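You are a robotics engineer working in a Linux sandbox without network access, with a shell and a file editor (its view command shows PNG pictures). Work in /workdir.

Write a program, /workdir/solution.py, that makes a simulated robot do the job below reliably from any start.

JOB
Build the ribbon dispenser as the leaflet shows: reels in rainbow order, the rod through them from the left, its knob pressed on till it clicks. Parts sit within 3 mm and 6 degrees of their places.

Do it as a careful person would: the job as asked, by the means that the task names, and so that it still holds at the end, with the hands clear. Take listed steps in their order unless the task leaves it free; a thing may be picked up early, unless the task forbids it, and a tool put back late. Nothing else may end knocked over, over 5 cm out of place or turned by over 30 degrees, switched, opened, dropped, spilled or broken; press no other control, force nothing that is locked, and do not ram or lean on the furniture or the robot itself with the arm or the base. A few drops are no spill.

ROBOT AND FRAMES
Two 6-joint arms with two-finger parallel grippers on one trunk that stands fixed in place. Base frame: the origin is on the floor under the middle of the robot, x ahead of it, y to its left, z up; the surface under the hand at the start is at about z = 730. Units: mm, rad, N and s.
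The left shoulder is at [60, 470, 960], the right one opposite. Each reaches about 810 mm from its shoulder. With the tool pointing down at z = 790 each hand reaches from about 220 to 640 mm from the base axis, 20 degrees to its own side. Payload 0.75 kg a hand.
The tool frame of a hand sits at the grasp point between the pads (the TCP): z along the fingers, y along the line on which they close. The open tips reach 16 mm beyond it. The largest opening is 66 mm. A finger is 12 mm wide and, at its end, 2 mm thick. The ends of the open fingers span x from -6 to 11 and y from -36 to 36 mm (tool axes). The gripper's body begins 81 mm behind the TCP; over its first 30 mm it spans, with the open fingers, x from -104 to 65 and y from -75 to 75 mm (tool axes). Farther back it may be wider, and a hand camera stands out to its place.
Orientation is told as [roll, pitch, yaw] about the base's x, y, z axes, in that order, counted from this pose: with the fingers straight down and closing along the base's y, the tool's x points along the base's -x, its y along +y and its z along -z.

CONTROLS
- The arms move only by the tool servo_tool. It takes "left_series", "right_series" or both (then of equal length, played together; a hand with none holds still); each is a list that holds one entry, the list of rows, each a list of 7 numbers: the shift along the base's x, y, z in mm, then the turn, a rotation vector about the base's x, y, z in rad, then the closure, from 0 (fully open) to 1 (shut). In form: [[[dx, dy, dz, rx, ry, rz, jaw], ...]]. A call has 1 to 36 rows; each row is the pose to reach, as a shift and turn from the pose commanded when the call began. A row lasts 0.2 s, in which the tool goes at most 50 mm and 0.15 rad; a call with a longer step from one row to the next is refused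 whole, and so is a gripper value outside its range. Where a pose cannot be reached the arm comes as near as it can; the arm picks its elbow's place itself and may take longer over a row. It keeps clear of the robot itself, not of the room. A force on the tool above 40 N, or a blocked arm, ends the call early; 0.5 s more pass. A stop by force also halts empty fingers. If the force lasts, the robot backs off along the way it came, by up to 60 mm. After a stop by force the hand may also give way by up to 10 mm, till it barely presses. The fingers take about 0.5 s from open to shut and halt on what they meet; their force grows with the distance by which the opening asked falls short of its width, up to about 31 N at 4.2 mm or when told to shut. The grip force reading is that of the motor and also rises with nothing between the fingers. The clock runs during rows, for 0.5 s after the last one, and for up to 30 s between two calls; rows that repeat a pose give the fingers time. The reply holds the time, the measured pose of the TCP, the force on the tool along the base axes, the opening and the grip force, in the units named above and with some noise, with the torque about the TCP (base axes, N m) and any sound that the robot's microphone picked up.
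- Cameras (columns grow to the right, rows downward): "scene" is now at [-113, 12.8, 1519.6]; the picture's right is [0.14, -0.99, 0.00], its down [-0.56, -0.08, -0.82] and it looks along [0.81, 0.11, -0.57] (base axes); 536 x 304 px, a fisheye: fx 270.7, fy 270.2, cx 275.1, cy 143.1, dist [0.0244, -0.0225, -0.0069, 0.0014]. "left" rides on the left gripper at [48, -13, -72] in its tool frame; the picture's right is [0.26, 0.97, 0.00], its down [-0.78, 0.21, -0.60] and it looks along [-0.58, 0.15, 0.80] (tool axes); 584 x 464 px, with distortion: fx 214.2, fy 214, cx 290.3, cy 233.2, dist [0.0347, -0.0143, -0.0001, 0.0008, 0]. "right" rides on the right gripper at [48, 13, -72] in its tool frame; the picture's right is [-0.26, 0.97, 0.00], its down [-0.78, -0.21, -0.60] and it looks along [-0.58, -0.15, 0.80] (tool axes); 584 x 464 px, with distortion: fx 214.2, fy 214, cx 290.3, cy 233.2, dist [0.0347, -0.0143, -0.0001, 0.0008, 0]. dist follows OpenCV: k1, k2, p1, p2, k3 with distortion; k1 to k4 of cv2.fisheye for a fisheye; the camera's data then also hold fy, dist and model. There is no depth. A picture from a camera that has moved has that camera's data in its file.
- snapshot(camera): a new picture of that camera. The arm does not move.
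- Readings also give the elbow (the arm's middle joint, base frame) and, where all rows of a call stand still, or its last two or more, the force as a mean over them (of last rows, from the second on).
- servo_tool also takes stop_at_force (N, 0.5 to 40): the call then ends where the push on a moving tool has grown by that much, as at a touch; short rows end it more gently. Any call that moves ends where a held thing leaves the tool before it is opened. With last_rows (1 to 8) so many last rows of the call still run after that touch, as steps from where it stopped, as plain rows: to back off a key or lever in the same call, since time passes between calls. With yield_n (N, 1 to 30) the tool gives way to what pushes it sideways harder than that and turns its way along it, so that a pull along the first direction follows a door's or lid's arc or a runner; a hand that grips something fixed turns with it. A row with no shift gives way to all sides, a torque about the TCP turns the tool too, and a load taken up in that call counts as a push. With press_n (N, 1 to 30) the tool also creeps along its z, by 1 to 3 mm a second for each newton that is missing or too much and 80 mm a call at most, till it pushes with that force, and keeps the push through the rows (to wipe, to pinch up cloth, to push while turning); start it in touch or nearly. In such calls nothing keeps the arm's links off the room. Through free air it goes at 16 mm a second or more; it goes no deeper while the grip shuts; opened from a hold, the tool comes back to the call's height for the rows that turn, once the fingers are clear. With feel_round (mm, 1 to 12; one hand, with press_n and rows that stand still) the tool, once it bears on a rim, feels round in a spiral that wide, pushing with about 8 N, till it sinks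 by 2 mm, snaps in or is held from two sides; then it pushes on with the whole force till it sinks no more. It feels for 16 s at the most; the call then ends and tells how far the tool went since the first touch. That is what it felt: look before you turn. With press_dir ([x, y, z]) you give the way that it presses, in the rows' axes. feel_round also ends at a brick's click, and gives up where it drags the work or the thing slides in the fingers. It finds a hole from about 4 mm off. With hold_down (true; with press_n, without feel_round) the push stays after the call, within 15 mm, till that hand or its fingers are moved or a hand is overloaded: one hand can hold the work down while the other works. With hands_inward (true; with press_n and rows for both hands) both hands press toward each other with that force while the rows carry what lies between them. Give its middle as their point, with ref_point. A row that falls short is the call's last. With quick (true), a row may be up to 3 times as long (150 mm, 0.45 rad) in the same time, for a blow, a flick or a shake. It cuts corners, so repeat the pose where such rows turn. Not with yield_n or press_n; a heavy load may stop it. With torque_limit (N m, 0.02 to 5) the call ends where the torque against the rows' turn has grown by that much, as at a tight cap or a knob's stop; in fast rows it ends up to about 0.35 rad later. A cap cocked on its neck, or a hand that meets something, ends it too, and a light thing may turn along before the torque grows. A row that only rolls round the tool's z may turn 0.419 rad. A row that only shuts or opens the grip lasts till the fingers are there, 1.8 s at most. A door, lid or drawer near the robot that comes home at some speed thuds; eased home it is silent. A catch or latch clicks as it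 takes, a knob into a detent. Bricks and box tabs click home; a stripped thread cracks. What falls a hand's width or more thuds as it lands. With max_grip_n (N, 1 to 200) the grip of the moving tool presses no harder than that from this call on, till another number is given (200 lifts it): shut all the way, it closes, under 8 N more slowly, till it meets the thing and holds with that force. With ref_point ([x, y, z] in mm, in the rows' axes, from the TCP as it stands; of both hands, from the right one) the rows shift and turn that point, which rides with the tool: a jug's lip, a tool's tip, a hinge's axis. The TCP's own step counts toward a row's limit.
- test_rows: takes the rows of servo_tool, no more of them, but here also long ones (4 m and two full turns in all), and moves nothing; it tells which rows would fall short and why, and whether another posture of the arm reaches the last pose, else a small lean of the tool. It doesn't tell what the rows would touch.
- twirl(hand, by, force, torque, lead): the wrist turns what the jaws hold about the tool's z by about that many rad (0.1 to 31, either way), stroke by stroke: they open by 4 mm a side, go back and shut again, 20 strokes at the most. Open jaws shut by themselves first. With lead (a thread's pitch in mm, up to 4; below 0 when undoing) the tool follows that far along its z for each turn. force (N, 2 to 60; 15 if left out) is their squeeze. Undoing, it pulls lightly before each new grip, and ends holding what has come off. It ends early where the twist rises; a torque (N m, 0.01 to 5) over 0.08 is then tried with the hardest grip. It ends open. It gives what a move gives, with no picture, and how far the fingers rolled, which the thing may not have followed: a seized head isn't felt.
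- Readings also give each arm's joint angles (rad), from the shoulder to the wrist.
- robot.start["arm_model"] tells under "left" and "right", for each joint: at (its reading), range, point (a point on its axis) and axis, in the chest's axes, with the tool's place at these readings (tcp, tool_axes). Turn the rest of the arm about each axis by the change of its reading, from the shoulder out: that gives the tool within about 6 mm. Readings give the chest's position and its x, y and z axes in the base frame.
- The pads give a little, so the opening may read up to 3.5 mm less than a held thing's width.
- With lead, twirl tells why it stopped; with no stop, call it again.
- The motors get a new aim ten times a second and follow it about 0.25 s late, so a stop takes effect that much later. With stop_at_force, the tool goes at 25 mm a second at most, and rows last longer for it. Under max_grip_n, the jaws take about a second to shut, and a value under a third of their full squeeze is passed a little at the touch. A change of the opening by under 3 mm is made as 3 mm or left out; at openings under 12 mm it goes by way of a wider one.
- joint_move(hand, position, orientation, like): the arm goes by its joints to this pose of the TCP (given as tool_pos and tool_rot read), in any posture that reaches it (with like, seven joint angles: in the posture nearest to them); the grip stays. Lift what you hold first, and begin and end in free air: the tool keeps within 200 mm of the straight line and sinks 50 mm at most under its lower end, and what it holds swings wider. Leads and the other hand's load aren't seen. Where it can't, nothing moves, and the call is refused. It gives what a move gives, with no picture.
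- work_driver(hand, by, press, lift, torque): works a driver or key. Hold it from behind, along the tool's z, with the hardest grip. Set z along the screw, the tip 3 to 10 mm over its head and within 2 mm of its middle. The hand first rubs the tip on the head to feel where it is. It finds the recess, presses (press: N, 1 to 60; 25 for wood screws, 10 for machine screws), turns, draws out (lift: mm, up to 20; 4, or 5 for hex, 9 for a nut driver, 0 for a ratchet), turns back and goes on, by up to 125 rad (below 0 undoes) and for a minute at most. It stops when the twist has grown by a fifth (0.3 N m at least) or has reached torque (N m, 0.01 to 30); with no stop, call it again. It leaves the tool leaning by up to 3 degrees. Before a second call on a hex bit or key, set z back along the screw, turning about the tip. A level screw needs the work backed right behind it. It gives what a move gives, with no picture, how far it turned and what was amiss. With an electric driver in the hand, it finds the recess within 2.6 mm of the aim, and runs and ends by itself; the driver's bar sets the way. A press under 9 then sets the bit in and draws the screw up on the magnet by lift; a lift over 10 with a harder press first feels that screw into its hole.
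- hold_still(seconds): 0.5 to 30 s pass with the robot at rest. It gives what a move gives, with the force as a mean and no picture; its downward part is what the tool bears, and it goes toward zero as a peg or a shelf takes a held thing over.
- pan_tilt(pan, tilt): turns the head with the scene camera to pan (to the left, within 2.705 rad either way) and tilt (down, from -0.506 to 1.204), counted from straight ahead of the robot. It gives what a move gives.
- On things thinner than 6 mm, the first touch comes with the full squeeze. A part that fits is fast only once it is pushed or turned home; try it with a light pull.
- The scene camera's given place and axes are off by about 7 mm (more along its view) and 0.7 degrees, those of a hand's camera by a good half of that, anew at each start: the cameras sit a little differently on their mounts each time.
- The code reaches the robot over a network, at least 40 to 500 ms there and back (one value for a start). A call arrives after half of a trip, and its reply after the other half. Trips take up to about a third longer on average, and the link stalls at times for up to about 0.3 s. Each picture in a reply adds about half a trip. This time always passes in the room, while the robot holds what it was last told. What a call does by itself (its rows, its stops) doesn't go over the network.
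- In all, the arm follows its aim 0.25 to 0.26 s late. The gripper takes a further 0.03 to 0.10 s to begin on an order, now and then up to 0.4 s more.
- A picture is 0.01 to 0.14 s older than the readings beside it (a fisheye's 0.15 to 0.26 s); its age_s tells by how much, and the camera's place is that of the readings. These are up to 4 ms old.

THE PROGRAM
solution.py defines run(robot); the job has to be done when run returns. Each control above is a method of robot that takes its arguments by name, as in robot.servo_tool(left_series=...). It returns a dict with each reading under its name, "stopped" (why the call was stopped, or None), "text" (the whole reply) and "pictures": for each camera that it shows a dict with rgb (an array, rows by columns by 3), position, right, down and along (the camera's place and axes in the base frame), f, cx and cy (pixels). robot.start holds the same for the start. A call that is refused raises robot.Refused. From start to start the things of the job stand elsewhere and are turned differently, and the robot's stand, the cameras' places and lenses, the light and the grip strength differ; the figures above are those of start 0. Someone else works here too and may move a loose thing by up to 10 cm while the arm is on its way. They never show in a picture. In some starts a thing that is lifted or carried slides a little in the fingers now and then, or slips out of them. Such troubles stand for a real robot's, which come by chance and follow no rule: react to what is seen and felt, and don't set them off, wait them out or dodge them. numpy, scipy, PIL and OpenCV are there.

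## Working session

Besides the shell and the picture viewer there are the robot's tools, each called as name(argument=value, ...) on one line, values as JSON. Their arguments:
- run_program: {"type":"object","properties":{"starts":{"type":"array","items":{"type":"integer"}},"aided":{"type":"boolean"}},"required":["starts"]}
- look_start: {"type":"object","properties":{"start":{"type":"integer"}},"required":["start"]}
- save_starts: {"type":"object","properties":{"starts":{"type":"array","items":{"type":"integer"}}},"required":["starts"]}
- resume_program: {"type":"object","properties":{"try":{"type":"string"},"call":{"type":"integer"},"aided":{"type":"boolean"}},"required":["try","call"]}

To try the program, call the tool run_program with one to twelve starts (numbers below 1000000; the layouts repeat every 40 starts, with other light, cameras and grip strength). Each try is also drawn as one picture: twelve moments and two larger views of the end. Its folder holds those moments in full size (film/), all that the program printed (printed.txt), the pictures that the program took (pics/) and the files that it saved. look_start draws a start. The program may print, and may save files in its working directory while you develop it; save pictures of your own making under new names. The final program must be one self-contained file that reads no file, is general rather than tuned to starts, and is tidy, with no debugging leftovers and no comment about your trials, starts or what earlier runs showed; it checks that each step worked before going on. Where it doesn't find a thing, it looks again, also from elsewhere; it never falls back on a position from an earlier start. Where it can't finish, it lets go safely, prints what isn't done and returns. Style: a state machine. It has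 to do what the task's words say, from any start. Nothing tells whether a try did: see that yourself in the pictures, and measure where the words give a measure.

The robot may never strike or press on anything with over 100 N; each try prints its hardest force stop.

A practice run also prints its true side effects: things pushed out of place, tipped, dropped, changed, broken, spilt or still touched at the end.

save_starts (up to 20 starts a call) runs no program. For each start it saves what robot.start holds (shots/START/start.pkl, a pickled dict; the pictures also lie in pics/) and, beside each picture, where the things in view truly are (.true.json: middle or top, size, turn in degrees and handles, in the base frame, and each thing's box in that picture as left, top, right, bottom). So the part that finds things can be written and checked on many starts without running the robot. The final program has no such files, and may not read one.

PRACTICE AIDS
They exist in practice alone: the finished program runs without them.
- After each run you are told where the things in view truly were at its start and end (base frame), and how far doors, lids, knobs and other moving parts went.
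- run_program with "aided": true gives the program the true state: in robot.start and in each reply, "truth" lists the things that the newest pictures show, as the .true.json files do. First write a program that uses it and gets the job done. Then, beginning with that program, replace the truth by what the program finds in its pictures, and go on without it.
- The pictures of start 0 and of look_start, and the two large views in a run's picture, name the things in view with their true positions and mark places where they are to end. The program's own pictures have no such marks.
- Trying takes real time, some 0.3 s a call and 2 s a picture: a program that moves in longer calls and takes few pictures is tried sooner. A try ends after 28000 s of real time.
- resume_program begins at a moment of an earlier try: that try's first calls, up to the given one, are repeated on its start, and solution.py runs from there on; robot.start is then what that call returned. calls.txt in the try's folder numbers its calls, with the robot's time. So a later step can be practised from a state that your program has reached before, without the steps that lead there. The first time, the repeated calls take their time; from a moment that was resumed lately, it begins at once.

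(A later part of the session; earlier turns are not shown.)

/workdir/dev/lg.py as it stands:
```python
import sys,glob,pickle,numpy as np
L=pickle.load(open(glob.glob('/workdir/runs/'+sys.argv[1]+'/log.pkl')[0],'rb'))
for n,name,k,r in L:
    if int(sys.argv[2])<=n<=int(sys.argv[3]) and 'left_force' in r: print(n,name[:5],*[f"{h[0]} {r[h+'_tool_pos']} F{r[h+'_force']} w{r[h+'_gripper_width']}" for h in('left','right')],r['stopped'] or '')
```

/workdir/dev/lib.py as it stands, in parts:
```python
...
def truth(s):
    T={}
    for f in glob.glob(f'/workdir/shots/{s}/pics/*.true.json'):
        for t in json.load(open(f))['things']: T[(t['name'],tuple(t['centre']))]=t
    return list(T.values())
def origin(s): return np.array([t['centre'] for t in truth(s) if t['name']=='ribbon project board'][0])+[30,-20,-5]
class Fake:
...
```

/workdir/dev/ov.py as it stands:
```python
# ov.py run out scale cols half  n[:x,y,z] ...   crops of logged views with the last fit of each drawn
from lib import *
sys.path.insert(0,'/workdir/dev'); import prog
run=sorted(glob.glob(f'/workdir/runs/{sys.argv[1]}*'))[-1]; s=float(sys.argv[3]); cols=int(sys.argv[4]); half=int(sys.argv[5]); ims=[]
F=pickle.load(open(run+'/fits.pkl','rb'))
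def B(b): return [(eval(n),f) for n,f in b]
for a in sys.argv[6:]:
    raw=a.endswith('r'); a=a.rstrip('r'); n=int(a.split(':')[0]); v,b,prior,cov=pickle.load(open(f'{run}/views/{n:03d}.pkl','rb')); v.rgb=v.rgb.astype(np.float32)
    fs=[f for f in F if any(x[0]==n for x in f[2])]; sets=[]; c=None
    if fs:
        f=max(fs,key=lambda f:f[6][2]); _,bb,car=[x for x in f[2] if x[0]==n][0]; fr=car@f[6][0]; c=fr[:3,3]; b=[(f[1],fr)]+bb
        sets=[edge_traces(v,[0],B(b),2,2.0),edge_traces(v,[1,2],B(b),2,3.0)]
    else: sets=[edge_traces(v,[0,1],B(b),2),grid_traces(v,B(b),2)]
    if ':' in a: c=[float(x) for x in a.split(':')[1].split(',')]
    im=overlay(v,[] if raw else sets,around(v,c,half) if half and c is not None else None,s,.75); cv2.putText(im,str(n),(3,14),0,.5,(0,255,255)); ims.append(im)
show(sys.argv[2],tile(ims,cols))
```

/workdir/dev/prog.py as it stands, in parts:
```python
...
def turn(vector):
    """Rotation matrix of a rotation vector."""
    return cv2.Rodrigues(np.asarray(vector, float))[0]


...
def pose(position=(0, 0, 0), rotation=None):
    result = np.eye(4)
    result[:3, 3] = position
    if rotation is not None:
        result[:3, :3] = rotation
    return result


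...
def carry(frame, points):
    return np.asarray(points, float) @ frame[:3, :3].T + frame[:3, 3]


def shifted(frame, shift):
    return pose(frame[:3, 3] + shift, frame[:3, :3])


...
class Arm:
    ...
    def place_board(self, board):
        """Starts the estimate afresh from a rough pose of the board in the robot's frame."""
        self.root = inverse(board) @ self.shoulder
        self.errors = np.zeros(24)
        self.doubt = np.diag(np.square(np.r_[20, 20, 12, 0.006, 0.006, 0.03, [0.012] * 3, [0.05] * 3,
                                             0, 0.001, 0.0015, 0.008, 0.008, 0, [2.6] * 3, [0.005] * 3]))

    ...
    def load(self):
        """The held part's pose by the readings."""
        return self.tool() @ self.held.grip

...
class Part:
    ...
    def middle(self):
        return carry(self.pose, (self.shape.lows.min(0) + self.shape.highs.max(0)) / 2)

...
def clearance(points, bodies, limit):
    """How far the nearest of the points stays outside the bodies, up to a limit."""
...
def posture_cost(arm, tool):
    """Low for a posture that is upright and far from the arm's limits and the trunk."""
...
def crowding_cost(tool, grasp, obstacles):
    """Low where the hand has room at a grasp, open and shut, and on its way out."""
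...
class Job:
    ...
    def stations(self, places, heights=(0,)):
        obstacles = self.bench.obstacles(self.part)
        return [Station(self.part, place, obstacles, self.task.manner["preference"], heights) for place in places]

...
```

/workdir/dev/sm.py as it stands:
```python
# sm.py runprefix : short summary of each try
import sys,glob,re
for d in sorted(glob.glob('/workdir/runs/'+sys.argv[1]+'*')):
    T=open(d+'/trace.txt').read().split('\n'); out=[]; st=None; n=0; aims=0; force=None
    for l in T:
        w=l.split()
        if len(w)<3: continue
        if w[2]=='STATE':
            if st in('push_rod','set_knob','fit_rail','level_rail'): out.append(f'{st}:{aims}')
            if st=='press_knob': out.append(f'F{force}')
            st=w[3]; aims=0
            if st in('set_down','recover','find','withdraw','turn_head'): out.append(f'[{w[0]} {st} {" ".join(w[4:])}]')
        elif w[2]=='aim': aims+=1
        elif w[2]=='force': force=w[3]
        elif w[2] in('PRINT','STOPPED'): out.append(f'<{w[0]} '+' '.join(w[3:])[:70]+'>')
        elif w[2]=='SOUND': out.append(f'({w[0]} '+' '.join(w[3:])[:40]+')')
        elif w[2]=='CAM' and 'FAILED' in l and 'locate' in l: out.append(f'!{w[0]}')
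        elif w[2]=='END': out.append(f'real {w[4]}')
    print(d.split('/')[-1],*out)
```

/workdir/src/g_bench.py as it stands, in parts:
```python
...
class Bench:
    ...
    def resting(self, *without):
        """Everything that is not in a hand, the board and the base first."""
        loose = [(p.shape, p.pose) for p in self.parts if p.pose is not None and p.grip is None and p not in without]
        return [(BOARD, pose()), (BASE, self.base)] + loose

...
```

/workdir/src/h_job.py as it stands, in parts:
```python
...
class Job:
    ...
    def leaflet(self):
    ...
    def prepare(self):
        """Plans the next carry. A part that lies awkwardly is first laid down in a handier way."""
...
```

```bash
cd /workdir/dev; sed -i "s/'fit_rail')/'fit_rail','level_rail')/" sm.py; python3 sm.py 040 | cut -c1-700; awk '$1>=62 && $1<=100' ../runs/040_start49/trace.txt | grep -v -e colour -e ' fit ' | cut -c1-170 | head -60
```

```text
040_start37 [38 set_down cheek] push_rod:15 set_knob:3 (283 ['heard: snap']) F16.0 fit_rail:2 level_rail:3 <332 the dispenser is built> real 1149
040_start40 [41 set_down cheek] push_rod:17 set_knob:4 <310 stopped in row 8 (left hand): the arm was blocked (hand on something o> (310 ['heard: snap']) F16.0 <338 the knob is not seen to sit as it should> [338 find knob] fit_rail:7 level_rail:3 <426 the dispenser is built> real 1272
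040_start41 [38 set_down cheek] push_rod:23 <267 the rod is not seen to sit as it should> <267 the rod has to be done again> [267 recover rod] [268 find rod] <309 the rod is not where it was> [309 recover rod] [310 find rod] push_rod:2 set_knob:2 (423 ['heard: snap']) F16.0 fit_rail:3 level_rail:2 <479 the dispenser is built> real 1422
040_start42 [41 set_down cheek] [85 set_down cheek] push_rod:32 <297 the rod is not seen to sit as it should> <297 the rod has to be done again> [297 recover rod] [298 find rod] push_rod:1 set_knob:5 <364 the knob has not clicked> F11.0 [364 recover knob] [366 withdraw knob] <375 the rod's head is not where it was> [375 recover knob] [377 withdraw knob] <386 the rod's head is not where it was> [386 recover knob] [388 withdraw knob] [390 set_down knob] [403 find knob] <426 the rod's head is not where it was> [426 recover knob] [428 withdraw knob] <437 the rod's head is not where it was> [437 recover knob] [439 withdraw knob] <448 the rod's head is not where it was> [448 recover knob] [450 wit
040_start43 [40 set_down cheek] push_rod:20 set_knob:2 (290 ['heard: snap']) F16.0 fit_rail:2 level_rail:5 <349 the dispenser is built> real 1064
040_start44 [40 set_down cheek] push_rod:17 set_knob:2 (287 ['heard: snap']) F16.0 fit_rail:5 level_rail:2 <340 the dispenser is built> real 1027
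040_start45 push_rod:24 set_knob:3 <292 stopped in row 8 (right hand): the arm was blocked; the commanded pose> <293 stopped in row 8 (right hand): the arm was blocked; the commanded pose> (293 ['heard: snap']) F16.0 fit_rail:2 level_rail:5 <351 the dispenser is built> real 1357
040_start46 [39 set_down cheek] [84 set_down cheek] push_rod:17 set_knob:5 (319 ['heard: snap']) F16.0 fit_rail:5 level_rail:4 <375 the dispenser is built> real 1267
040_start47 [40 set_down cheek] push_rod:21 set_knob:4 (306 ['heard: snap']) F11.0 fit_rail:3 level_rail:2 <365 the dispenser is built> real 1160
040_start49 [40 set_down cheek] <85 stopped in row 13 (left hand): the held thing left the tool; the comma> <85 stopped in row 13 (left hand): the held thing left the tool; the comma> [85 recover cheek] [88 find cheek] <101 no grasp is found for the cheek> [101 recover cheek] [102 find cheek] <108 no grasp is found for the cheek> [108 recover cheek] [109 find cheek] <115 no grasp is found for the cheek> [115 recover cheek] [116 find cheek] <122 no grasp is found for the cheek> [122 recover cheek] [123 find cheek] <129 no grasp is found for the cheek> [129 recover cheek] [130 find cheek] <136 no grasp is found for the cheek> [136 recover cheek] [137 find cheek] <143 no grasp is found for the 
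040_start51 [41 set_down cheek] push_rod:18 set_knob:2 (297 ['heard: snap']) F16.0 fit_rail:3 level_rail:2 <360 the dispenser is built> real 1131
040_start55 push_rod:20 set_knob:2 (282 ['heard: snap']) F16.0 fit_rail:2 level_rail:3 <335 the yellow reel is not seen to sit as it should> <337 the dispenser is built> real 1065
 62  199   move r 16 at [-17.2 -78.3  83.8] err [ 0.8 -1.8  0.4 -0.1  0.   0.1] F [0 1 1]
 63  199   cam 1.07 0/1 [-0.  -0.1 -0.3  0.  -0.   0. ] s0 0.1s
 64  203   move r 13 at [-20.9 -74.8  68.4] err [-1.  -1.4 -2.   0.   0.3 -0.1] F [-4 -5  0]
 65  203   cam 1.08 0/1 [-0.3 -0.1 -0.2  0.   0.  -0. ] s0 0.4s
 66  205   move r 1 at [-20.6 -74.9  64.8] err [-0.9 -1.5 -3.1 -0.3  0.1 -0.1] F [-4 -5  0]
 67  206   move r 2 at [-20.3 -73.6  66.4] err [-0.5 -0.2 -1.4 -0.4  0.2  0.2] F [ 1  2 -3]
 68  208   move r 1 at [-20.  -72.6  66.5] err [-0.3  0.7 -1.3 -0.1  0.1  0.3] F [ 4  5 -3]
 69  213   press r err [-0.6 -0.3  0.6 -0.3 -0.  -0. ] want [ 0. -0. -3.] F [-5 -4  6]
 70  213   cam 1.04 0/1 [ 0.2  0.1  0.1  0.   0.1 -0.1] s0 0.1s
 70  213 STATE release cheek
 72  217   jaw r 26 26.0
 73  220   move r 9 at [-43.7 -74.8  96.7] err [-0.6  1.4 -0.3  0.1 -0.2 -0. ] F [ 4  5 -2]
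 73  220 STATE check cheek
 74  220   cam 1.13 0/1 [ 0.4  0.2  0.2  0.1  0.  -0.1] s0 0.3s
 74  220 inspect cheek True [-0.6 -0.4 -0.1]
 74  220 STATE choose cheek
 74  220 STATE prepare cheek
 74  220 plan left 0.9 take [ 3.  0. -9.] cam [-9.  0. -3.] leave [ 3.  0. -9.] cam [-9.  0. -3.] [ 0.  76.6  4.1] tcp [-16.    0.   49.3] 0.0s
 74  220 STATE take cheek
 76  232   move r 48 at [-219.9 -407.1  256.4] err [ 0.6 -0.6  1.7  0.  -0.2 -0.1] F [3 0 0]
 77  238   move l 28 at [ 43.7 310.5  97.7] err [ 1.8  0.5  1.4 -0.  -0.4 -0.1] F [-3  1  0]
 78  238   cam 1.04 0/1 [-0.   0.  -0.3  0.  -0.1  0. ] s0 0.2s
 78  238 spot cheek True 1 [ 75.8 310.   40.6] [ 0.  1. -0.]
 79  242   move l 8 at [ 59.  311.2  49. ] err [-0.1  1.2 -0.3  0.3  0.2 -0.3] F [-4  1  1]
 80  242   cam 0.88 0/11 [-0.1 -0.2  0.1  0.  -0.   0. ] s0 0.8s
 81  245   jaw l 0 9.0
 82  245   cam 0.88 0/11 [-0.2 -0.1 -0.   0.   0.   0. ] s0 1.0s
 83  248   move l 7 at [ 59.2 311.2  80.4] err [ 0.   0.7 -2.9  0.2  0.5  0.1] F [ 0  0 -4]
 83  248 STATE review_grip cheek
 84  248   cam 1.00 0/1 [-0.1 -0.1 -0.1  0.  -0.   0. ] s0 0.1s
 84  248 STATE seat_cheek cheek
 85  253 STOPPED stopped in row 13 (left hand): the held thing left the tool; the commanded pose is now the measured one
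 85  253 PRINT stopped in row 13 (left hand): the held thing left the tool; the commanded pose is now the measured one
 85  253 STATE recover cheek
 87  256   jaw l 14.0 14.0
 88  258   move l 8 at [ 13.6 165.9 113.6] err [-1.2 -0.7 -4.6  0.1  0.  -0.1] F [ 6 -5 -1]
 88  258 STATE find cheek
 90  262   move l 9 at [-55.9 146.5  77.3] err [ 0.1 -0.7  0.8  0.1 -0.1 -0.2] F [ 6 -3 -2]
 91  262   cam 0.99 0/1 [-0.  -0.1  0.1 -0.  -0.   0. ] s0 0.1s
 91  262 spot cheek True 1 [ 98.8 233.7   4.9] [-0. -0.  1.]
 92  268   move l 14 at [ 20.2 219.   76.3] err [-0.5  2.  -0.8  0.2 -0.   0.1] F [-5  3  0]
 93  268   cam 1.05 0/1 [ 0.1  0.4  0.  -0.  -0.  -0. ] s0 0.1s
 94  274   move l 25 at [ 57.9 320.1  55.1] err [ 0.2  0.8 -0.5  0.3 -0.2 -0.2] F [0 0 1]
 95  274   cam 0.79 0/21 [-0.3 -0.1 -0.2  0.  -0.   0. ] s0 4.3s
 95  274 spot cheek False 3 False False
 96  288   move l 17 at [ -2.7 231.2 101.9] err [-0.3 -1.5  3.  -0.1  0.1 -0.1] F [ 5 -2 -1]
 97  288   cam 0.96 0/1 [ 0.   0.1  0.  -0.  -0.   0. ] s0 0.3s
 97  288 spot cheek True 1 [ 80.4 227.1   5.9] [-0.  0.  1.]
 98  294   move l 15 at [ 26.9 215.9  53.9] err [-0.1  0.2  0.  -0.   0.2 -0.1] F [-3  3  1]
 99  294   cam 1.08 0/1 [-0.1  0.3 -0.1 -0.  -0.  -0. ] s0 0.3s
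100  299   move l 19 at [ 42.3 296.6  78.2] err [-1.2 -1.2  0.1  0.1  0.1  0. ] F [ 6 -2 -2]
```

```bash
cd /workdir/dev; export OMP_NUM_THREADS=1 OPENBLAS_NUM_THREADS=1; python3 ov.py 040_start49 a 2.2 3 110 91r 93r 95r 97 99 101; awk '$1==101' ../runs/040_start49/trace.txt | grep -e spot -e PRINT | cut -c1-150; python3 lg.py 040_start49 84 86; cat t52.py
```

```text
101  299 spot cheek True 3 [ 74.6 227.9  16.9] [-0.  0.  1.]
101  299 PRINT no grasp is found for the cheek
85 servo l [578.0, 170.4, 815.8] F[-0.6, 0.2, -0.1] w0.0 r [330.6, -410.3, 991.3] F[-0.1, -0.2, 0.3] w26.0 stopped in row 13 (left hand): the held thing left the tool; the commanded pose is now the measured one
86 servo l [578.0, 170.3, 815.8] F[-1.1, 0.9, -0.3] w0.0 r [330.6, -410.3, 991.3] F[1.7, -1.1, -0.2] w26.0 
import sys,glob,pickle,os,numpy as np,time
os.chdir('/tmp'); sys.path.insert(0,'/workdir/dev')
import prog as P, harness as H
np.set_printoptions(precision=1,suppress=True)
d='/workdir/runs/035_start16'
job,st,n=H.U(open(d+'/ck/332_review_grip.pkl','rb')).load(); b=job.bench; arm=job.arm
for n in(333,339,341):
    v,bod,_,_=pickle.load(open(f'{d}/views/{n}.pkl','rb')); v.rgb=v.rgb.astype(np.float32); v.arm=arm; v.tool=v.pose@P.inverse(arm.lens()); v.fingers=P.finger_bodies(v.tool,arm.width)
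    g=job.part.grip; t=time.time(); print(b.watch_grip(v),P.difference(job.part.grip,g)*[1,1,1,57,57,57],time.time()-t)
```

View /workdir/v/a.png

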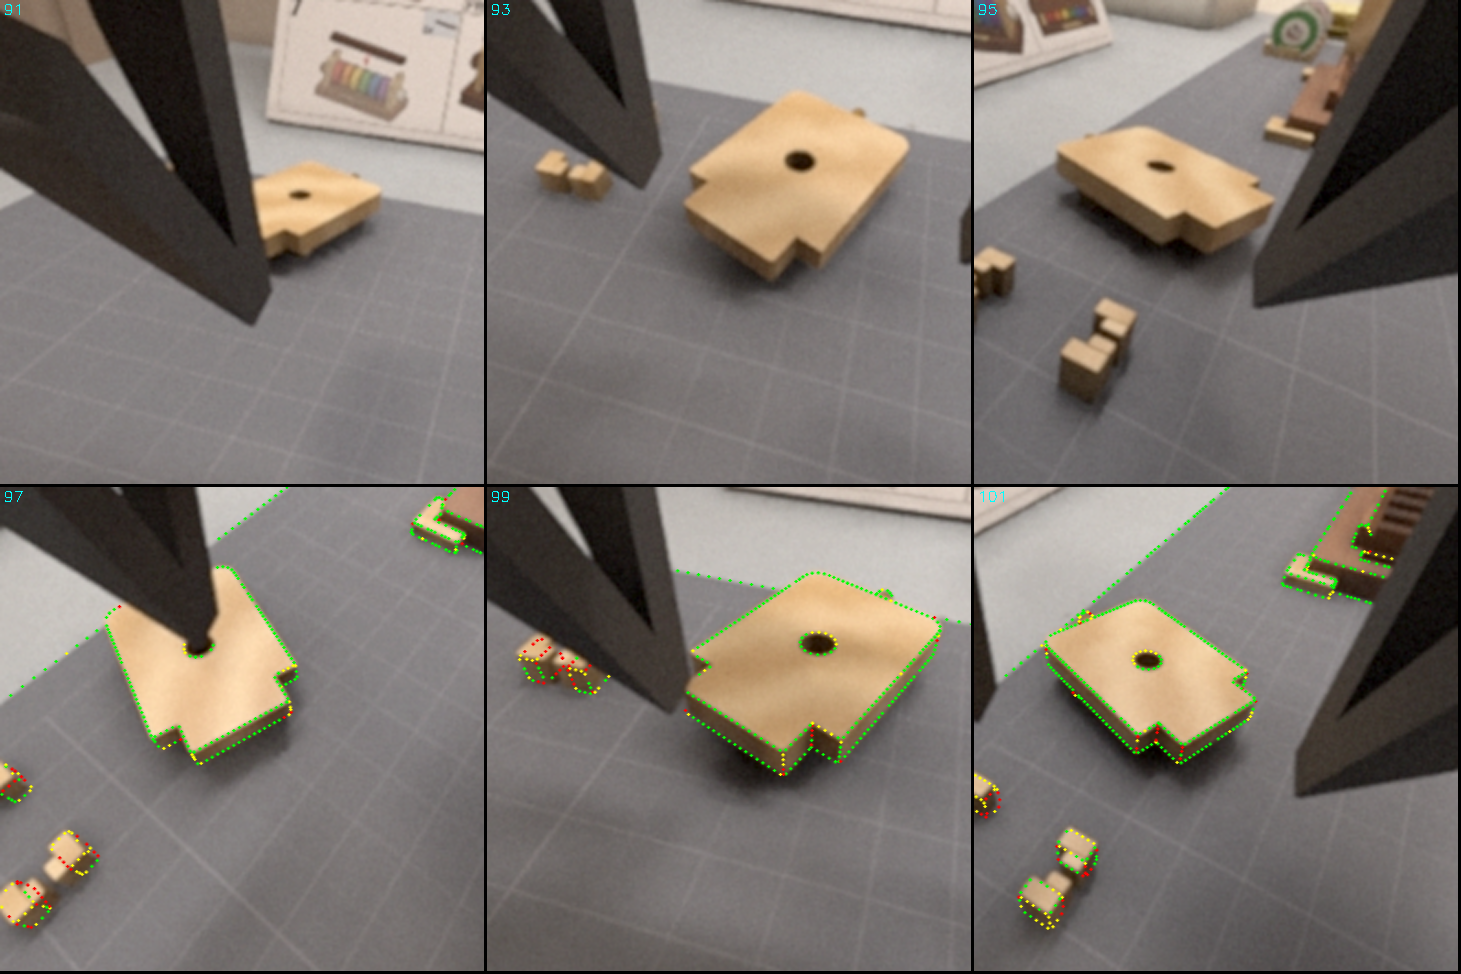

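```bash
cd /workdir/dev; export OMP_NUM_THREADS=1 OPENBLAS_NUM_THREADS=1; cat t44.py; cat > t64.py <<'E'
import sys,glob,pickle,os,numpy as np,time
os.chdir('/tmp'); sys.path.insert(0,'/workdir/dev')
import prog as P, harness as H
from prog import *
np.set_printoptions(precision=2,suppress=True)
d='/workdir/runs/040_start49'
job,st,n=H.U(open(d+'/ck/101_prepare.pkl','rb')).load(); b=job.bench; part=job.part
print(part.pose)
src,=job.stations([part.pose])
for arm in b.arms:
    for g in part.kind.grasps:
        for fr in src.frames:
            T=fr@g.pose
            if T[2,2]<-0.3 and g.width>50:
                pc=posture_cost(arm,T); cc=crowding_cost(T,g,src.obstacles)
                if pc<np.inf: print(arm.name,T[:3,2],T[:3,0],T[:3,3],'%.1f %.1f'%(pc,cc))
E
python3 t64.py
```

```text
from lib import *
import collections
rng=np.random.default_rng(int(sys.argv[1])); tally=collections.defaultdict(lambda:[0,0,0]); 
def solve_(job):
    o=[]
    for i in range(4):
        try: job.prepare()
        except Interrupted as e: return None
        o.append(job.plan.cost)
        if job.delivery!=job.set_down: return o
        job.part.pose=job.plan.end
t0=time.time()
while time.time()-t0<float(sys.argv[2]):
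    s=int(rng.integers(40)); O=origin(s); job=Job(Fake(s)); b=job.bench
    for a in b.arms: a.place_board(pose(O))
    job.tasks=job.leaflet()
    r=[t for t in truth(s) if t['name']=='tie rail'][0]
    b.rail.pose=pose(np.array(r['centre'])-O,turn([0,0,np.radians(r['yaw']+90)]))
    pick=[rng.integers(2),2+rng.integers(6),8,9,10]
    for i,t in enumerate(job.tasks):
        p=t.part; job.task,job.part=t,p
        if i in pick:
            home=p.pose; mid=p.middle()
            for k,rest in enumerate(p.kind.rests[:2] if pick.index(i)<2 else p.kind.rests[:1]*(pick.index(i)==2)):
                moved=k==[0,1,9,9,9][pick.index(i)]
                if moved: continue
                for _ in range(200):
                    yaw=np.arctan2(-home[0,1],home[1,1])+rng.uniform(-.3,.3) if moved else rng.uniform(0,6.3)
                    p.pose=pose(rotation=turn(yaw*Z))@rest; d=rng.uniform(-100,100,2)
                    p.pose=shifted(p.pose,np.r_[(mid-p.middle())[:2]+d,0]); m=p.middle(); P=carry(p.pose,p.skin)
                    if 30<np.linalg.norm(d)<100 and (P[:,:2].min(0)>[MAT[0],MAT[2]]).all() and (P[:,:2].max(0)<[MAT[1],MAT[3]]).all() and clearance(P,[(FIXTURES,pose())]+b.resting(p)[1:],9)>8: break
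                else: continue
                fr=p.pose; res=solve_(job); key=(p.name[-4:],k,moved); tally[key][0]+=1; tally[key][1]+=res is None; tally[key][2]+=res is not None and len(res)>1
                if res is None: print('FAIL',s,O[:2].astype(int),p.name,k,m.round(),'yaw %.0f'%np.degrees(yaw),'first' if p.pose is fr else 'later',flush=True)
        p.pose=t.place
for k,v in sorted(tally.items()): print(k,v)
[[  0.37  -0.     0.93  36.02]
 [  0.93   0.01  -0.37 243.19]
 [ -0.     1.     0.    16.8 ]
 [  0.     0.     0.     1.  ]]
```

```bash
cd /workdir/dev; export OMP_NUM_THREADS=1 OPENBLAS_NUM_THREADS=1; grep -l -e "left the tool" -e "slipped out" ../runs/*/trace.txt | tr '\n' ' '; echo; grep -c "has slid in the fingers" ../runs/0[34]*/trace.txt | grep -v ':0' | tr '\n' ' '; echo; ls -d ../runs/0[34]* | wc -l; cat lib.py | head -40; sed -n '/^def sightings/,/^def find_board/p' ../src/d_search.py
```

```text
../runs/035_start19/trace.txt ../runs/040_start49/trace.txt 
../runs/034_start18/trace.txt:2 ../runs/034_start20/trace.txt:2 ../runs/034_start34/trace.txt:1 ../runs/035_start13/trace.txt:1 ../runs/035_start20/trace.txt:1 ../runs/037_start24/trace.txt:1 ../runs/037_start26/trace.txt:1 ../runs/037_start29/trace.txt:1 
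55
import glob, pickle, json, time, sys, os
for _f in sorted(glob.glob('/workdir/src/[a-y]_*.py')): exec(compile(open(_f).read(),_f,'exec'))
np.set_printoptions(precision=2,suppress=True,linewidth=170)
def pics(run):
    L=pickle.load(open(glob.glob(f'/workdir/runs/{run}*/log.pkl')[0],'rb')); out=[]; last=None
    for n,k,r in L:
        if 'left_tool_pos' in r: last=r
        for c,p in (r.get('pictures') or {}).items(): out.append((c,p,last,r))
    return out
def show(name,im): cv2.imwrite(f'/workdir/v/{name}.png',np.clip(im,0,255).astype(np.uint8)[:,:,::-1])
def tile(ims,cols):
    H=max(i.shape[0] for i in ims)+3; W=max(i.shape[1] for i in ims)+3
    o=np.zeros(((len(ims)+cols-1)//cols*H,cols*W,3),np.uint8)
    for k,i in enumerate(ims): o[k//cols*H:k//cols*H+i.shape[0],k%cols*W:k%cols*W+i.shape[1]]=i
    return o
def overlay(view,sets,box=None,s=2,g=0.7,flip=True):
    im=(255*(view.rgb/255)**g).astype(np.uint8); H,W=im.shape[:2]
    if flip: im=im[::-1,::-1]
    x0,y0,x1,y1=box or (0,0,W,H)
    im=cv2.copyMakeBorder(np.ascontiguousarray(im),400,400,400,400,0)
    im=cv2.resize(im[400+y0:400+y1,400+x0:400+x1],None,fx=s,fy=s,interpolation=cv2.INTER_CUBIC)
    for t in sets:
        if not len(t.points): continue
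        gap,w=t.match(view,t.points,1.0); px=view.pixels(view.project(t.points)[0])
        if flip: px=[W-1,H-1]-px
        for p,gp,ww in zip((px-[x0,y0]+.5)*s-.5,gap,w):
            c=(0,255,0) if abs(gp)<.5 and ww>.03 else (255,255,0) if abs(gp)<1.2 and ww>.01 else (255,0,0)
            cv2.circle(im,(int(p[0]*8),int(p[1]*8)),8,c,-1,cv2.LINE_AA,3)
    return im
def around(view,point,r):
    p=[583,463]-view.pixels(view.project(np.array([point],float))[0])[0]; x,y=int(p[0]),int(p[1]); return (x-r,y-r,x+r,y+r)
def kit(rail=None):
    b=[(BOARD,pose()),(BASE,pose())]+[(CHEEK,pose((x,y,0))) for x,y in CHEEK_STANDS]+[(ROD,pose(ROD_STAND)),(KNOB,pose(KNOB_STAND))]
    b+=[(REELS[c],pose((x,y,27))) for c,(x,y) in zip(['yellow','blue','orange','green','red','purple'],REEL_STANDS)]
    if rail is not None: b.append((RAIL,pose((rail[0],rail[1],5),turn([0,0,np.radians(rail[2]+90)]))))
    return b
NC={'left':np.array([[0.256,-0.7758,-0.5767,48.15],[0.9667,0.2055,0.1527,-13.05],[0,-0.5965,0.8026,-72.12],[0,0,0,1]]),
'right':np.array([[-0.256,-0.7758,-0.5767,48.86],[0.9667,-0.2055,-0.1527,12.43],[0,-0.5965,0.8026,-72.22],[0,0,0,1]])}
for _h in NC: _u,_s,_v=np.linalg.svd(NC[_h][:3,:3]); NC[_h][:3,:3]=_u@_v
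def fingers(tool,w): return [(FINGERS[s],tool@pose((0,s*w/2,0))) for s in SIGNS]
def sightings(view, bodies, shape, colour, rests, step=2.5):
    """Likely poses of a thing lying somewhere in view, each with a score for how well its colour fills its outline."""
    eye, results = view.pose[:3, 3], []
    height = 8.0
    evidence, corner = evidence_map(view, bodies, colour, height, step)
    blobs = cv2.morphologyEx((evidence > 0).astype(np.uint8), cv2.MORPH_OPEN, np.ones((3, 3), np.uint8))
    _, _, stats, centres = cv2.connectedComponentsWithStats(blobs)
    evidence = cv2.copyMakeBorder(evidence, 100, 100, 100, 100, cv2.BORDER_CONSTANT)
    for blob in np.argsort(-stats[1:, cv2.CC_STAT_AREA])[:3] + 1:
        row, column = np.round(centres[blob, ::-1]).astype(int)
        spot = corner + step * np.array([row, column, 0])
        window = evidence[row + 20:row + 181, column + 20:column + 181]
        for rest, yaw in itertools.product(rests, np.radians(np.arange(0, 360, 7.5))):
            frame = pose(rotation=turn(yaw * Z)) @ rest
            middle = carry(frame, shape.corners).mean(0)
            frame = shifted(frame, (eye + (spot - eye) * (eye[2] - middle[2]) / (eye[2] - height) - middle) * [1, 1, 0])
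            stencil = np.zeros((121, 121), np.uint8)
            for piece in shape.pieces:
                rays = carry(frame, piece.corners) - eye
                flat = (eye + rays * (height - eye[2]) / rays[:, 2:] - spot)[:, 1::-1] / step + 60
                cv2.fillConvexPoly(stencil, cv2.convexHull(np.round(8 * flat).astype(np.int32)), 1, shift=3)
            rim = cv2.dilate(stencil, np.ones((7, 7), np.uint8)) - stencil
            scores = (cv2.matchTemplate(window, stencil.astype(np.float32), cv2.TM_CCORR)
                      - cv2.matchTemplate(np.maximum(window, 0), rim.astype(np.float32), cv2.TM_CCORR))
            _, score, _, (x, y) = cv2.minMaxLoc(scores)
            if score > 0.05 * stencil.sum():
                results.append((score, shifted(frame, step * np.array([y - 20, x - 20, 0]))))
    least = 0.5 * max((score for score, _ in results), default=0)
    return [result for result in results if result[0] > least]
```

```bash
cd /workdir/dev; export OMP_NUM_THREADS=1 OPENBLAS_NUM_THREADS=1; python3 sm.py 035_start19 | cut -c1-500; tail -22 lib.py | head -24; cat > t65.py <<'E'
from lib import *
import collections
rng=np.random.default_rng(int(sys.argv[1])); tally=collections.defaultdict(lambda:[0,0,0,0]); kinds=sys.argv[3]
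def solve_(job):
    o=[]
    for i in range(5):
        try: job.prepare()
        except Interrupted as e: return None
        o.append(job.plan.cost)
        if job.delivery!=job.set_down: return o
        job.part.pose=job.plan.end
t0=time.time()
while time.time()-t0<float(sys.argv[2]):
    s=int(rng.integers(40)); O=origin(s); job=Job(Fake(s)); b=job.bench
    for a in b.arms: a.place_board(pose(O))
    job.tasks=job.leaflet()
    r=[t for t in truth(s) if t['name']=='tie rail'][0]
    b.rail.pose=pose(np.array(r['centre'])-O,turn([0,0,np.radians(r['yaw']+90)]))
    pick=dict(zip('crdkt',[rng.integers(2),2+rng.integers(6),8,9,10])); pick=[pick[k] for k in kinds]
    for i,t in enumerate(job.tasks):
        p=t.part; job.task,job.part=t,p
        if i in pick:
            home=p.middle(); p.pose=t.place; goal=p.middle()+(150*Y if p is b.rod else 0)
            for k,rest in enumerate(p.kind.rests):
                if (p.kind is CHEEK_KIND and k==0): continue
                for _ in range(200):
                    yaw=rng.uniform(0,6.3); p.pose=pose(rotation=turn(yaw*Z))@rest
                    m=home+rng.uniform()*(goal-home)+np.r_[rng.normal(0,45 if p.kind.round else 25,2),0]
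                    p.pose=shifted(p.pose,(m-p.middle())*[1,1,0]); up=0
                    others=[(FIXTURES,pose())]+b.resting(p)[1:]
                    def hit(): return clearance(carry(p.pose,p.skin),others,2)<0.3 or any(clearance(carry(f,sh.corners),[(p.shape,p.pose)],2)<0.3 for sh,f in others)
                    while up<18 and hit(): p.pose=shifted(p.pose,Z); up+=1
                    if up==0 or (up<18 and not p.kind.round and k==(p.kind is CHEEK_KIND) and rng.uniform()<.3): break
                else: continue
                m=p.middle(); fr=p.pose; t1=time.time(); res=solve_(job); key=(p.name[-4:],k); tally[key][0]+=1; tally[key][1]+=res is None; tally[key][2]+=res is not None and len(res)>1; tally[key][3]=max(tally[key][3],round(time.time()-t1))
                if res is None: print('FAIL',s,O[:2].astype(int),p.name,k,m.round(),'up',up,'yaw %.0f'%np.degrees(yaw),'first' if p.pose is fr else 'later',flush=True)
        p.pose=t.place
for k,v in sorted(tally.items()): print(k,v)
E
(python3 t65.py 1 240 c > o0.txt &  python3 t65.py 2 240 rdkt > o1.txt; wait); cat o0.txt o1.txt | cut -c1-100 | tail -70
```

```text
035_start19 [39 set_down cheek] push_rod:13 set_knob:2 (292 ['heard: snap']) F16.0 <328 stopped in row 6 (right hand): the held thing left the tool; the comma> <328 stopped in row 6 (right hand): the held thing left the tool; the comma> [328 recover tie rail] [331 find tie rail] <364 the rail has not gone onto both pegs> fit_rail:6 [364 recover tie rail] [365 withdraw tie rail] fit_rail:6 <395 the dispenser is built> real 1070
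            cv2.circle(im,(int(p[0]*8),int(p[1]*8)),8,c,-1,cv2.LINE_AA,3)
    return im
def around(view,point,r):
    p=[583,463]-view.pixels(view.project(np.array([point],float))[0])[0]; x,y=int(p[0]),int(p[1]); return (x-r,y-r,x+r,y+r)
def kit(rail=None):
    b=[(BOARD,pose()),(BASE,pose())]+[(CHEEK,pose((x,y,0))) for x,y in CHEEK_STANDS]+[(ROD,pose(ROD_STAND)),(KNOB,pose(KNOB_STAND))]
    b+=[(REELS[c],pose((x,y,27))) for c,(x,y) in zip(['yellow','blue','orange','green','red','purple'],REEL_STANDS)]
    if rail is not None: b.append((RAIL,pose((rail[0],rail[1],5),turn([0,0,np.radians(rail[2]+90)]))))
    return b
NC={'left':np.array([[0.256,-0.7758,-0.5767,48.15],[0.9667,0.2055,0.1527,-13.05],[0,-0.5965,0.8026,-72.12],[0,0,0,1]]),
'right':np.array([[-0.256,-0.7758,-0.5767,48.86],[0.9667,-0.2055,-0.1527,12.43],[0,-0.5965,0.8026,-72.22],[0,0,0,1]])}
for _h in NC: _u,_s,_v=np.linalg.svd(NC[_h][:3,:3]); NC[_h][:3,:3]=_u@_v
def fingers(tool,w): return [(FINGERS[s],tool@pose((0,s*w/2,0))) for s in SIGNS]
def truth(s):
    T={}
    for f in glob.glob(f'/workdir/shots/{s}/pics/*.true.json'):
        for t in json.load(open(f))['things']: T[(t['name'],tuple(t['centre']))]=t
    return list(T.values())
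def origin(s): return np.array([t['centre'] for t in truth(s) if t['name']=='ribbon project board'][0])+[30,-20,-5]
class Fake:
    def __init__(s,n): s.start=pickle.load(open(f'/workdir/shots/{n}/start.pkl','rb'))
    def snapshot(s,camera): return s.start
Still running in the background as job /tmp/bash_jobs.1000/347909afbae1 (pid 12408).
```

```bash
cd /workdir/dev; cat o0.txt o1.txt | cut -c1-100 | tail -70; ps aux | grep t65 | head
```

```text
FAIL 31 [500 -50] cheek 1 [ 82. 114.   5.] up 0 yaw 354 first
FAIL 31 [500 -50] cheek 2 [ 80. 101.  27.] up 0 yaw 313 first
FAIL 39 [ 550 -150] cheek 1 [ 72. 101.  22.] up 17 yaw 257 first
FAIL 39 [ 550 -150] cheek 2 [ 58. 170.  27.] up 0 yaw 209 first
FAIL 12 [450   0] cheek 2 [ 93. 121.  27.] up 0 yaw 352 first
FAIL 21 [500 -50] cheek 1 [ 56. 149.   5.] up 0 yaw 339 first
FAIL 1 [500 -50] cheek 1 [ 53. 116.  22.] up 17 yaw 139 first
FAIL 6 [ 550 -100] cheek 1 [106. 130.   5.] up 0 yaw 345 first
FAIL 6 [ 550 -100] cheek 2 [103. 145.  27.] up 0 yaw 122 first
FAIL 3 [ 400 -100] cheek 2 [ 40. 174.  27.] up 0 yaw 292 first
FAIL 31 [500 -50] cheek 2 [  7. 188.  27.] up 0 yaw 324 first
FAIL 24 [450 -50] cheek 1 [105. 147.   5.] up 0 yaw 136 first
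FAIL 30 [ 550 -100] cheek 1 [114. 252.  16.] up 11 yaw 342 first
FAIL 30 [ 550 -100] cheek 2 [ 28. 177.  27.] up 0 yaw 77 first
FAIL 11 [450   0] cheek 2 [ 25. 214.  27.] up 0 yaw 58 first
FAIL 1 [500 -50] cheek 1 [ 33. 141.   5.] up 0 yaw 80 first
FAIL 32 [ 450 -100] cheek 1 [ 95. 179.  16.] up 11 yaw 44 first
FAIL 32 [ 450 -100] cheek 2 [112. 210.  27.] up 0 yaw 49 first
FAIL 31 [500 -50] cheek 1 [ 71. 169.   5.] up 0 yaw 6 first
FAIL 30 [ 550 -100] cheek 1 [76. 93. 22.] up 17 yaw 158 first
FAIL 30 [ 550 -100] cheek 2 [73. 35. 27.] up 0 yaw 99 first
FAIL 16 [ 500 -150] cheek 2 [ 82. 103.  27.] up 0 yaw 297 first
FAIL 9 [550   0] cheek 1 [ 47. 173.   5.] up 0 yaw 143 first
FAIL 9 [550   0] cheek 2 [ 36. 168.  27.] up 0 yaw 8 first
FAIL 27 [ 450 -150] cheek 1 [ 49. 126.  14.] up 9 yaw 96 first
FAIL 10 [550 -50] cheek 1 [ 32. 193.   5.] up 0 yaw 39 first
FAIL 10 [550 -50] cheek 2 [ 43. 177.  27.] up 0 yaw 320 first
FAIL 28 [500   0] cheek 2 [72. 97. 27.] up 0 yaw 302 first
FAIL 33 [ 550 -100] cheek 1 [ 47. 172.   5.] up 0 yaw 338 first
FAIL 33 [ 550 -100] cheek 2 [ 72. 131.  27.] up 0 yaw 19 first
FAIL 1 [500 -50] cheek 1 [ 78. 167.   5.] up 0 yaw 312 first
FAIL 1 [500 -50] cheek 2 [ 53. 156.  27.] up 0 yaw 33 first
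FAIL 7 [500 -50] cheek 2 [ 25. 198.  27.] up 0 yaw 291 first
FAIL 32 [ 450 -100] cheek 1 [ 77. 168.   5.] up 0 yaw 68 first
FAIL 32 [ 450 -100] cheek 2 [ 44. 146.  27.] up 0 yaw 288 first
FAIL 12 [450   0] cheek 1 [ 84. 183.   5.] up 0 yaw 243 first
FAIL 2 [ 500 -150] cheek 1 [ 81. 257.  16.] up 11 yaw 91 first
FAIL 2 [ 500 -150] cheek 2 [119. 277.  27.] up 0 yaw 13 first
FAIL 21 [500 -50] cheek 2 [ 46. 166.  27.] up 0 yaw 2 first
FAIL 10 [550 -50] cheek 1 [ 16. 201.   5.] up 0 yaw 356 first
FAIL 10 [550 -50] cheek 2 [ 76. 161.  27.] up 0 yaw 285 first
FAIL 30 [ 550 -100] cheek 2 [ 25. 167.  27.] up 0 yaw 340 first
FAIL 12 [450   0] cheek 2 [ 84. 190.  27.] up 0 yaw 350 first
FAIL 35 [400   0] cheek 2 [ 69. 135.  27.] up 0 yaw 29 first
FAIL 28 [500   0] cheek 1 [ 80. 216.  16.] up 11 yaw 11 first
FAIL 28 [500   0] cheek 2 [ 42. 149.  27.] up 0 yaw 42 first
FAIL 36 [ 400 -100] cheek 2 [ 81. 120.  27.] up 0 yaw 6 first
FAIL 12 [450   0] cheek 2 [ 90. 193.  27.] up 0 yaw 108 first
FAIL 27 [ 450 -150] cheek 1 [ 23. 166.   5.] up 0 yaw 32 first
FAIL 27 [ 450 -150] cheek 2 [ 65. 273.  27.] up 0 yaw 318 first
FAIL 0 [500 -50] cheek 1 [ 56. 178.   5.] up 0 yaw 54 first
FAIL 0 [500 -50] cheek 2 [ 73. 166.  27.] up 0 yaw 244 first
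FAIL 31 [500 -50] cheek 2 [101. 272.  27.] up 0 yaw 325 first
FAIL 0 [500 -50] cheek 1 [ 56. -48.  22.] up 17 yaw 1 first
FAIL 0 [500 -50] cheek 2 [ 55. 183.  27.] up 0 yaw 249 first
FAIL 32 [ 450 -100] cheek 1 [ 27. 102.  22.] up 17 yaw 74 first
FAIL 23 [400   0] cheek 1 [79.  8. 22.] up 17 yaw 145 first
FAIL 23 [400   0] cheek 2 [ 85. 205.  27.] up 0 yaw 3 first
FAIL 7 [500 -50] cheek 2 [ 40. 177.  27.] up 0 yaw 344 first
FAIL 34 [450  50] cheek 2 [ 75. 136.  27.] up 0 yaw 43 first
FAIL 6 [ 550 -100] cheek 1 [  8. 186.   5.] up 0 yaw 320 first
FAIL 1 [500 -50] cheek 2 [ 23. 216.  27.] up 0 yaw 289 first
FAIL 2 [ 500 -150] cheek 2 [ -7. 132.  27.] up 0 yaw 16 first
FAIL 9 [550   0] cheek 2 [ 36. 124.  27.] up 0 yaw 357 first
FAIL 34 [450  50] cheek 1 [ 33. 140.   5.] up 0 yaw 299 first
FAIL 10 [550 -50] cheek 2 [ 68. 163.  27.] up 0 yaw 309 first
FAIL 7 [500 -50] cheek 1 [ 34. 146.   5.] up 0 yaw 351 first
FAIL 35 [400   0] cheek 2 [ 64. 357.  27.] up 0 yaw 340 first
('heek', 1) [153, 53, 100, 5]
('heek', 2) [153, 72, 29, 2]
agent    12437  0.0  0.0   4320  2644 ?        S    05:42   0:00 grep t65
```

```bash
cd /workdir/dev; pkill -f t65.py; awk '$1>=240 && $1<=268' ../runs/040_start41/trace.txt | grep -v -e colour -e ' plan ' | cut -c1-125 | awk '{$2=""; print}' | sed 's/ sd \[.*//' | tail -42; echo; awk '$1>=262 && $1<=298' ../runs/040_start42/trace.txt | grep -v -e colour -e ' plan ' | cut -c1-125 | awk '{$2=""; print}' | sed 's/ sd \[.*//' | tail -56
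```

```text
248  move l 5 at [ -2. 194.8 52.4] err [-1.2 0.1 -1.5 0.3 -0. 0. ] F [-4 3 1]
248  aim short 0.2 beside 1.7 trim [ 0.9 0. 1. -0.3 0. 0. ]
249  move l 5 at [ -1.4 179.2 53.5] err [-1. 0.6 -1.1 0.4 -0. -0.2] F [-5 3 1]
249  aim short 0.7 beside 0.9 trim [ 1. 0. 1.1 -0.4 0. 0.1]
250  move l 5 at [ -0.9 164.8 53.2] err [-0.5 2.4 -1.5 0.2 0.2 0. ] F [-4 4 0]
250  aim short 2.4 beside 0.9 trim [ 0.7 0. 1.4 -0.2 -0.1 0. ]
251  move l 6 at [ -1.8 146.7 53.7] err [-1. 0.4 -1.2 0.3 0. -0.2] F [-5 4 0]
251  aim short 0.4 beside 0.9 trim [ 0.9 0. 1.3 -0.3 -0.1 0.1]
252  move l 5 at [ -1.4 131.6 54.1] err [-0.8 1.5 -0.7 0.3 -0.2 -0.1] F [-4 3 1]
252  aim short 1.5 beside 0.4 trim [ 0.9 0. 1. -0.3 0.1 0.1]
253  move l 5 at [ -0.7 120.9 53. ] err [-0. 2.2 -1.4 0.1 0.2 0. ] F [-6 4 1]
253  aim short 2.2 beside 1.3 trim [ 0.4 0. 1.3 -0.2 -0.1 0. ]
254  move l 4 at [ -2.1 118.7 53.5] err [-1. 0.1 -1.3 0.1 -0. -0.1] F [-5 4 1]
254  aim short 0.1 beside 0.9 trim [ 0.8 0. 1.3 -0.2 -0. 0.1]
255  move l 4 at [ -1.3 119.9 52.9] err [-0.6 1.2 -1.9 0.1 0.1 0. ] F [-5 4 1]
255  aim short 1.2 beside 0.7 trim [ 0.7 0. 1.7 -0.1 -0.1 0. ]
256  move l 5 at [ 1.2 110.1 53.7] err [ 2. 6.2 -1.6 0.6 -0.1 -0.1] F [-6 7 2]
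256  aim short 6.3 beside 2.7 trim [ 0.7 0. 1.7 -0.1 -0.1 0. ]
257  move l 4 at [ -2.3 123.8 53.8] err [-1.5 -0.3 -1.4 -0.2 0.1 0.1] F [ 6 -6 -4]
257  aim short -0.4 beside 1.4 trim [ 1.2 0. 1.5 0.1 -0.1 -0. ]
258  cam 1.04 0/1 [ 0. 0.1 -0.2 -0.1 0. -0. ] s0 0.2s
259  move l 3 at [ -2.1 118.9 54.4] err [-1.8 0.3 -0.7 0.2 0.3 -0.1] F [-5 5 1]
259  aim short 0.3 beside 1.1 trim [ 1.6 0. 1.1 -0.1 -0.2 0.1]
260  move l 4 at [ -0.1 118.9 53.7] err [-0.1 0.2 -0.9 0. -0.1 0. ] F [-6 4 1]
260  aim short 0.2 beside 1.8 trim [ 0.7 0. 1. -0.1 -0. 0. ]
261  move l 4 at [ -0.8 119.9 53.9] err [-0. 1.3 -0.6 0.4 -0.1 -0.2] F [-5 5 1]
261  aim short 1.4 beside 0.7 trim [ 0.3 0. 0.8 -0.3 0. 0.1]
262  move l 5 at [ -2. 105.7 52.6] err [-0.8 2. -1.7 0.3 0.2 0. ] F [-5 4 0]
262  aim short 2.0 beside 1.1 trim [ 0.6 0. 1.4 -0.3 -0.1 0. ]
263  move l 5 at [-1.6 93.6 52.3] err [-0.7 2.5 -2.6 0.4 0.4 0.1] F [-6 6 0]
263  aim short 2.6 beside 1.8 trim [ 0.7 0. 2.2 -0.4 -0.3 -0.1]
263  STATE release rod
265  jaw l 38 37.6
266  move l 9 at [ -6.3 109.1 101.2] err [ 0.8 -0.1 0.6 -0.1 0.1 -0.1] F [ 5 -5 -2]
266  STATE check rod
267  cam 1.04 0/1 [-0.3 0.3 -0.2 -0. -0. 0. ] s0 0.1s
267  fit ROD 10 0.21 [-0.1 0.7 -0.5 -0. 0. 0.1]
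267  PRINT the rod is not seen to sit as it should
267  inspect rod False [0. 0. 0.]
267  PRINT the rod has to be done again
267  STATE recover rod
268  STATE find rod

275  cam 0.77 0/21 [-0. 0.3 -0.2 -0.1 -0. -0.1] s0 3.7s
275  fit ROD 55 0.58 [-0.2 0.1 0.1 -0. -0.4 -0.1]
275  fit ROD 71 0.71 [-0.3 -0. -0.4 0.1 -3.1 0.3]
275  fit ROD 36 0.31 [ 2.2 0.3 -1. -0.1 -3.3 -0.2]
275  fit ROD 30 0.24 [-1.3 0.4 -4.1 -0.2 -2.6 -0.6]
275  fit ROD 23 0.16 [-0.1 -0.2 0.7 0.1 0.6 0.4]
275  fit ROD 35 0.42 [-1.8 -0.5 5.5 0.1 -1.7 0.3]
275  fit ROD 41 0.44 [ 0.2 -0. -0.9 0.1 -2.4 0.2]
275  fit ROD 52 0.45 [ 0.2 -0.1 -1. 0.2 -3.3 0.5]
276  move l 7 at [ -8.3 273.7 49.6] err [-0.4 1. -2.5 0.5 0.1 0.1] F [-2 3 1]
276  aim short 1.0 beside 1.4 trim [ 0.3 0. 2.3 -0.4 -0.2 -0. ]
277  move l 4 at [ -9.1 275. 49.7] err [-1.6 2.2 -2.8 0.6 0.4 0.2] F [-3 2 0]
277  aim short 2.3 beside 1.7 trim [ 1.1 0. 2.5 -0.5 -0.3 -0.1]
278  move l 4 at [ -6.2 274.4 52.5] err [ 0.5 1.6 -0.1 0.3 0.1 -0.1] F [-2 2 1]
278  aim short 1.6 beside 3.3 trim [ 0.1 0. 1.1 -0.4 -0.2 0. ]
279  move l 4 at [ -7.7 272.8 48.4] err [ 0. -0. -2.9 0.3 0.2 -0. ] F [-2 1 2]
279  aim short 0.0 beside 1.8 trim [ 0.1 0. 2.3 -0.3 -0.2 0. ]
280  move l 4 at [ -7.3 259.1 50.7] err [ 0.5 -0.2 -1.8 0.6 -0.1 0.1] F [-2 4 2]
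280  aim short -0.1 beside 0.9 trim [-0.3 0. 2. -0.5 -0. -0. ]
281  move l 5 at [ -7. 247. 49.2] err [ 1.1 2.7 -1.5 0.6 0.1 0.1] F [-3 3 1]
281  aim short 2.8 beside 1.2 trim [-0.8 0. 1.8 -0.6 -0. -0.1]
282  move l 6 at [ -7.5 230.4 49.6] err [ 1.1 2.2 -0.9 0.5 0. 0.3] F [-3 3 3]
282  aim short 2.3 beside 1.5 trim [-1. 0. 1.4 -0.5 -0. -0.2]
283  move l 6 at [ -6.9 214.1 49.4] err [ 2. 2.1 -0.8 0.1 -0.2 0.2] F [-2 3 1]
283  aim short 2.1 beside 2.0 trim [-1.6 0. 1. -0.3 0.1 -0.2]
284  move l 6 at [ -7.5 197.4 49.1] err [ 2. 1.5 -0.8 -0. -0.2 0. ] F [-3 3 2]
284  aim short 1.5 beside 1.1 trim [-1.9 0. 0.8 -0.1 0.1 -0.1]
285  move l 5 at [ -8. 181.8 50. ] err [ 1.8 2.1 0.3 -0. -0. -0. ] F [-2 3 2]
285  aim short 2.1 beside 1.6 trim [-1.8 0. 0.2 -0. 0.1 -0. ]
286  move l 6 at [ -8. 165.8 48.5] err [ 1.8 2.3 -0.6 0.2 0.1 0.1] F [-1 4 2]
286  aim short 2.3 beside 1.0 trim [-1.8 0. 0.5 -0.1 -0. -0.1]
287  move l 6 at [ -7.5 149.9 48.4] err [ 2.3 2.5 -1. 0.3 0.2 0.1] F [-3 5 2]
287  aim short 2.6 beside 1.3 trim [-2.1 0. 0.8 -0.2 -0.1 -0.1]
288  move l 6 at [ -8. 131.9 49.4] err [ 2.1 0.6 -0.4 0.3 -0.1 0. ] F [-1 4 2]
288  aim short 0.7 beside 0.4 trim [-2.1 0. 0.6 -0.3 -0. -0. ]
289  move l 4 at [ -7.5 123. 48.6] err [ 2.6 3.2 -1. 0.1 -0.3 0.1] F [-2 5 2]
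289  aim short 3.2 beside 0.7 trim [-2.1 0. 0.6 -0.3 -0. -0. ]
290  move l 6 at [ -6.9 104.6 48.9] err [ 3.3 1.6 -0.6 0.1 -0.3 -0.3] F [-2 4 2]
290  aim short 1.5 beside 0.4 trim [-2.5 0. 0.6 -0.2 0.2 0.1]
291  move l 4 at [-7.4 95.3 48.8] err [ 3.2 3. -0.8 0.1 0.1 -0. ] F [-3 4 2]
291  aim short 3.0 beside 1.0 trim [-2.5 0. 0.6 -0.2 0.2 0.1]
292  move l 1 at [-7.8 95.7 48.9] err [ 2.8 1.8 -0.8 0.2 -0.2 0.2] F [ 4 -5 -4]
292  aim short 1.8 beside 1.4 trim [-2.5 0. 0.7 -0.2 0.2 -0. ]
293  move l 1 at [-8.3 95.7 49. ] err [ 2.2 1.8 -0.7 0.3 -0. 0.3] F [ 3 -5 -3]
293  aim short 1.8 beside 0.5 trim [-2.4 0. 0.8 -0.2 0.1 -0.2]
293  STATE release rod
295  jaw l 38 37.5
296  move l 9 at [-45.9 111.1 76.1] err [ 0.8 0.9 -1.3 0.2 0.1 0.3] F [ 3 -5 -3]
296  STATE check rod
297  cam 0.97 0/1 [-0.8 0.5 -0.3 -0.1 -0.1 0. ] s1 0.1s
297  fit ROD 11 0.22 [ 0.8 0.6 -0. -0.3 0. -0.1]
297  PRINT the rod is not seen to sit as it should
297  inspect rod False [0. 0. 0.]
297  PRINT the rod has to be done again
297  STATE recover rod
298  STATE find rod
```

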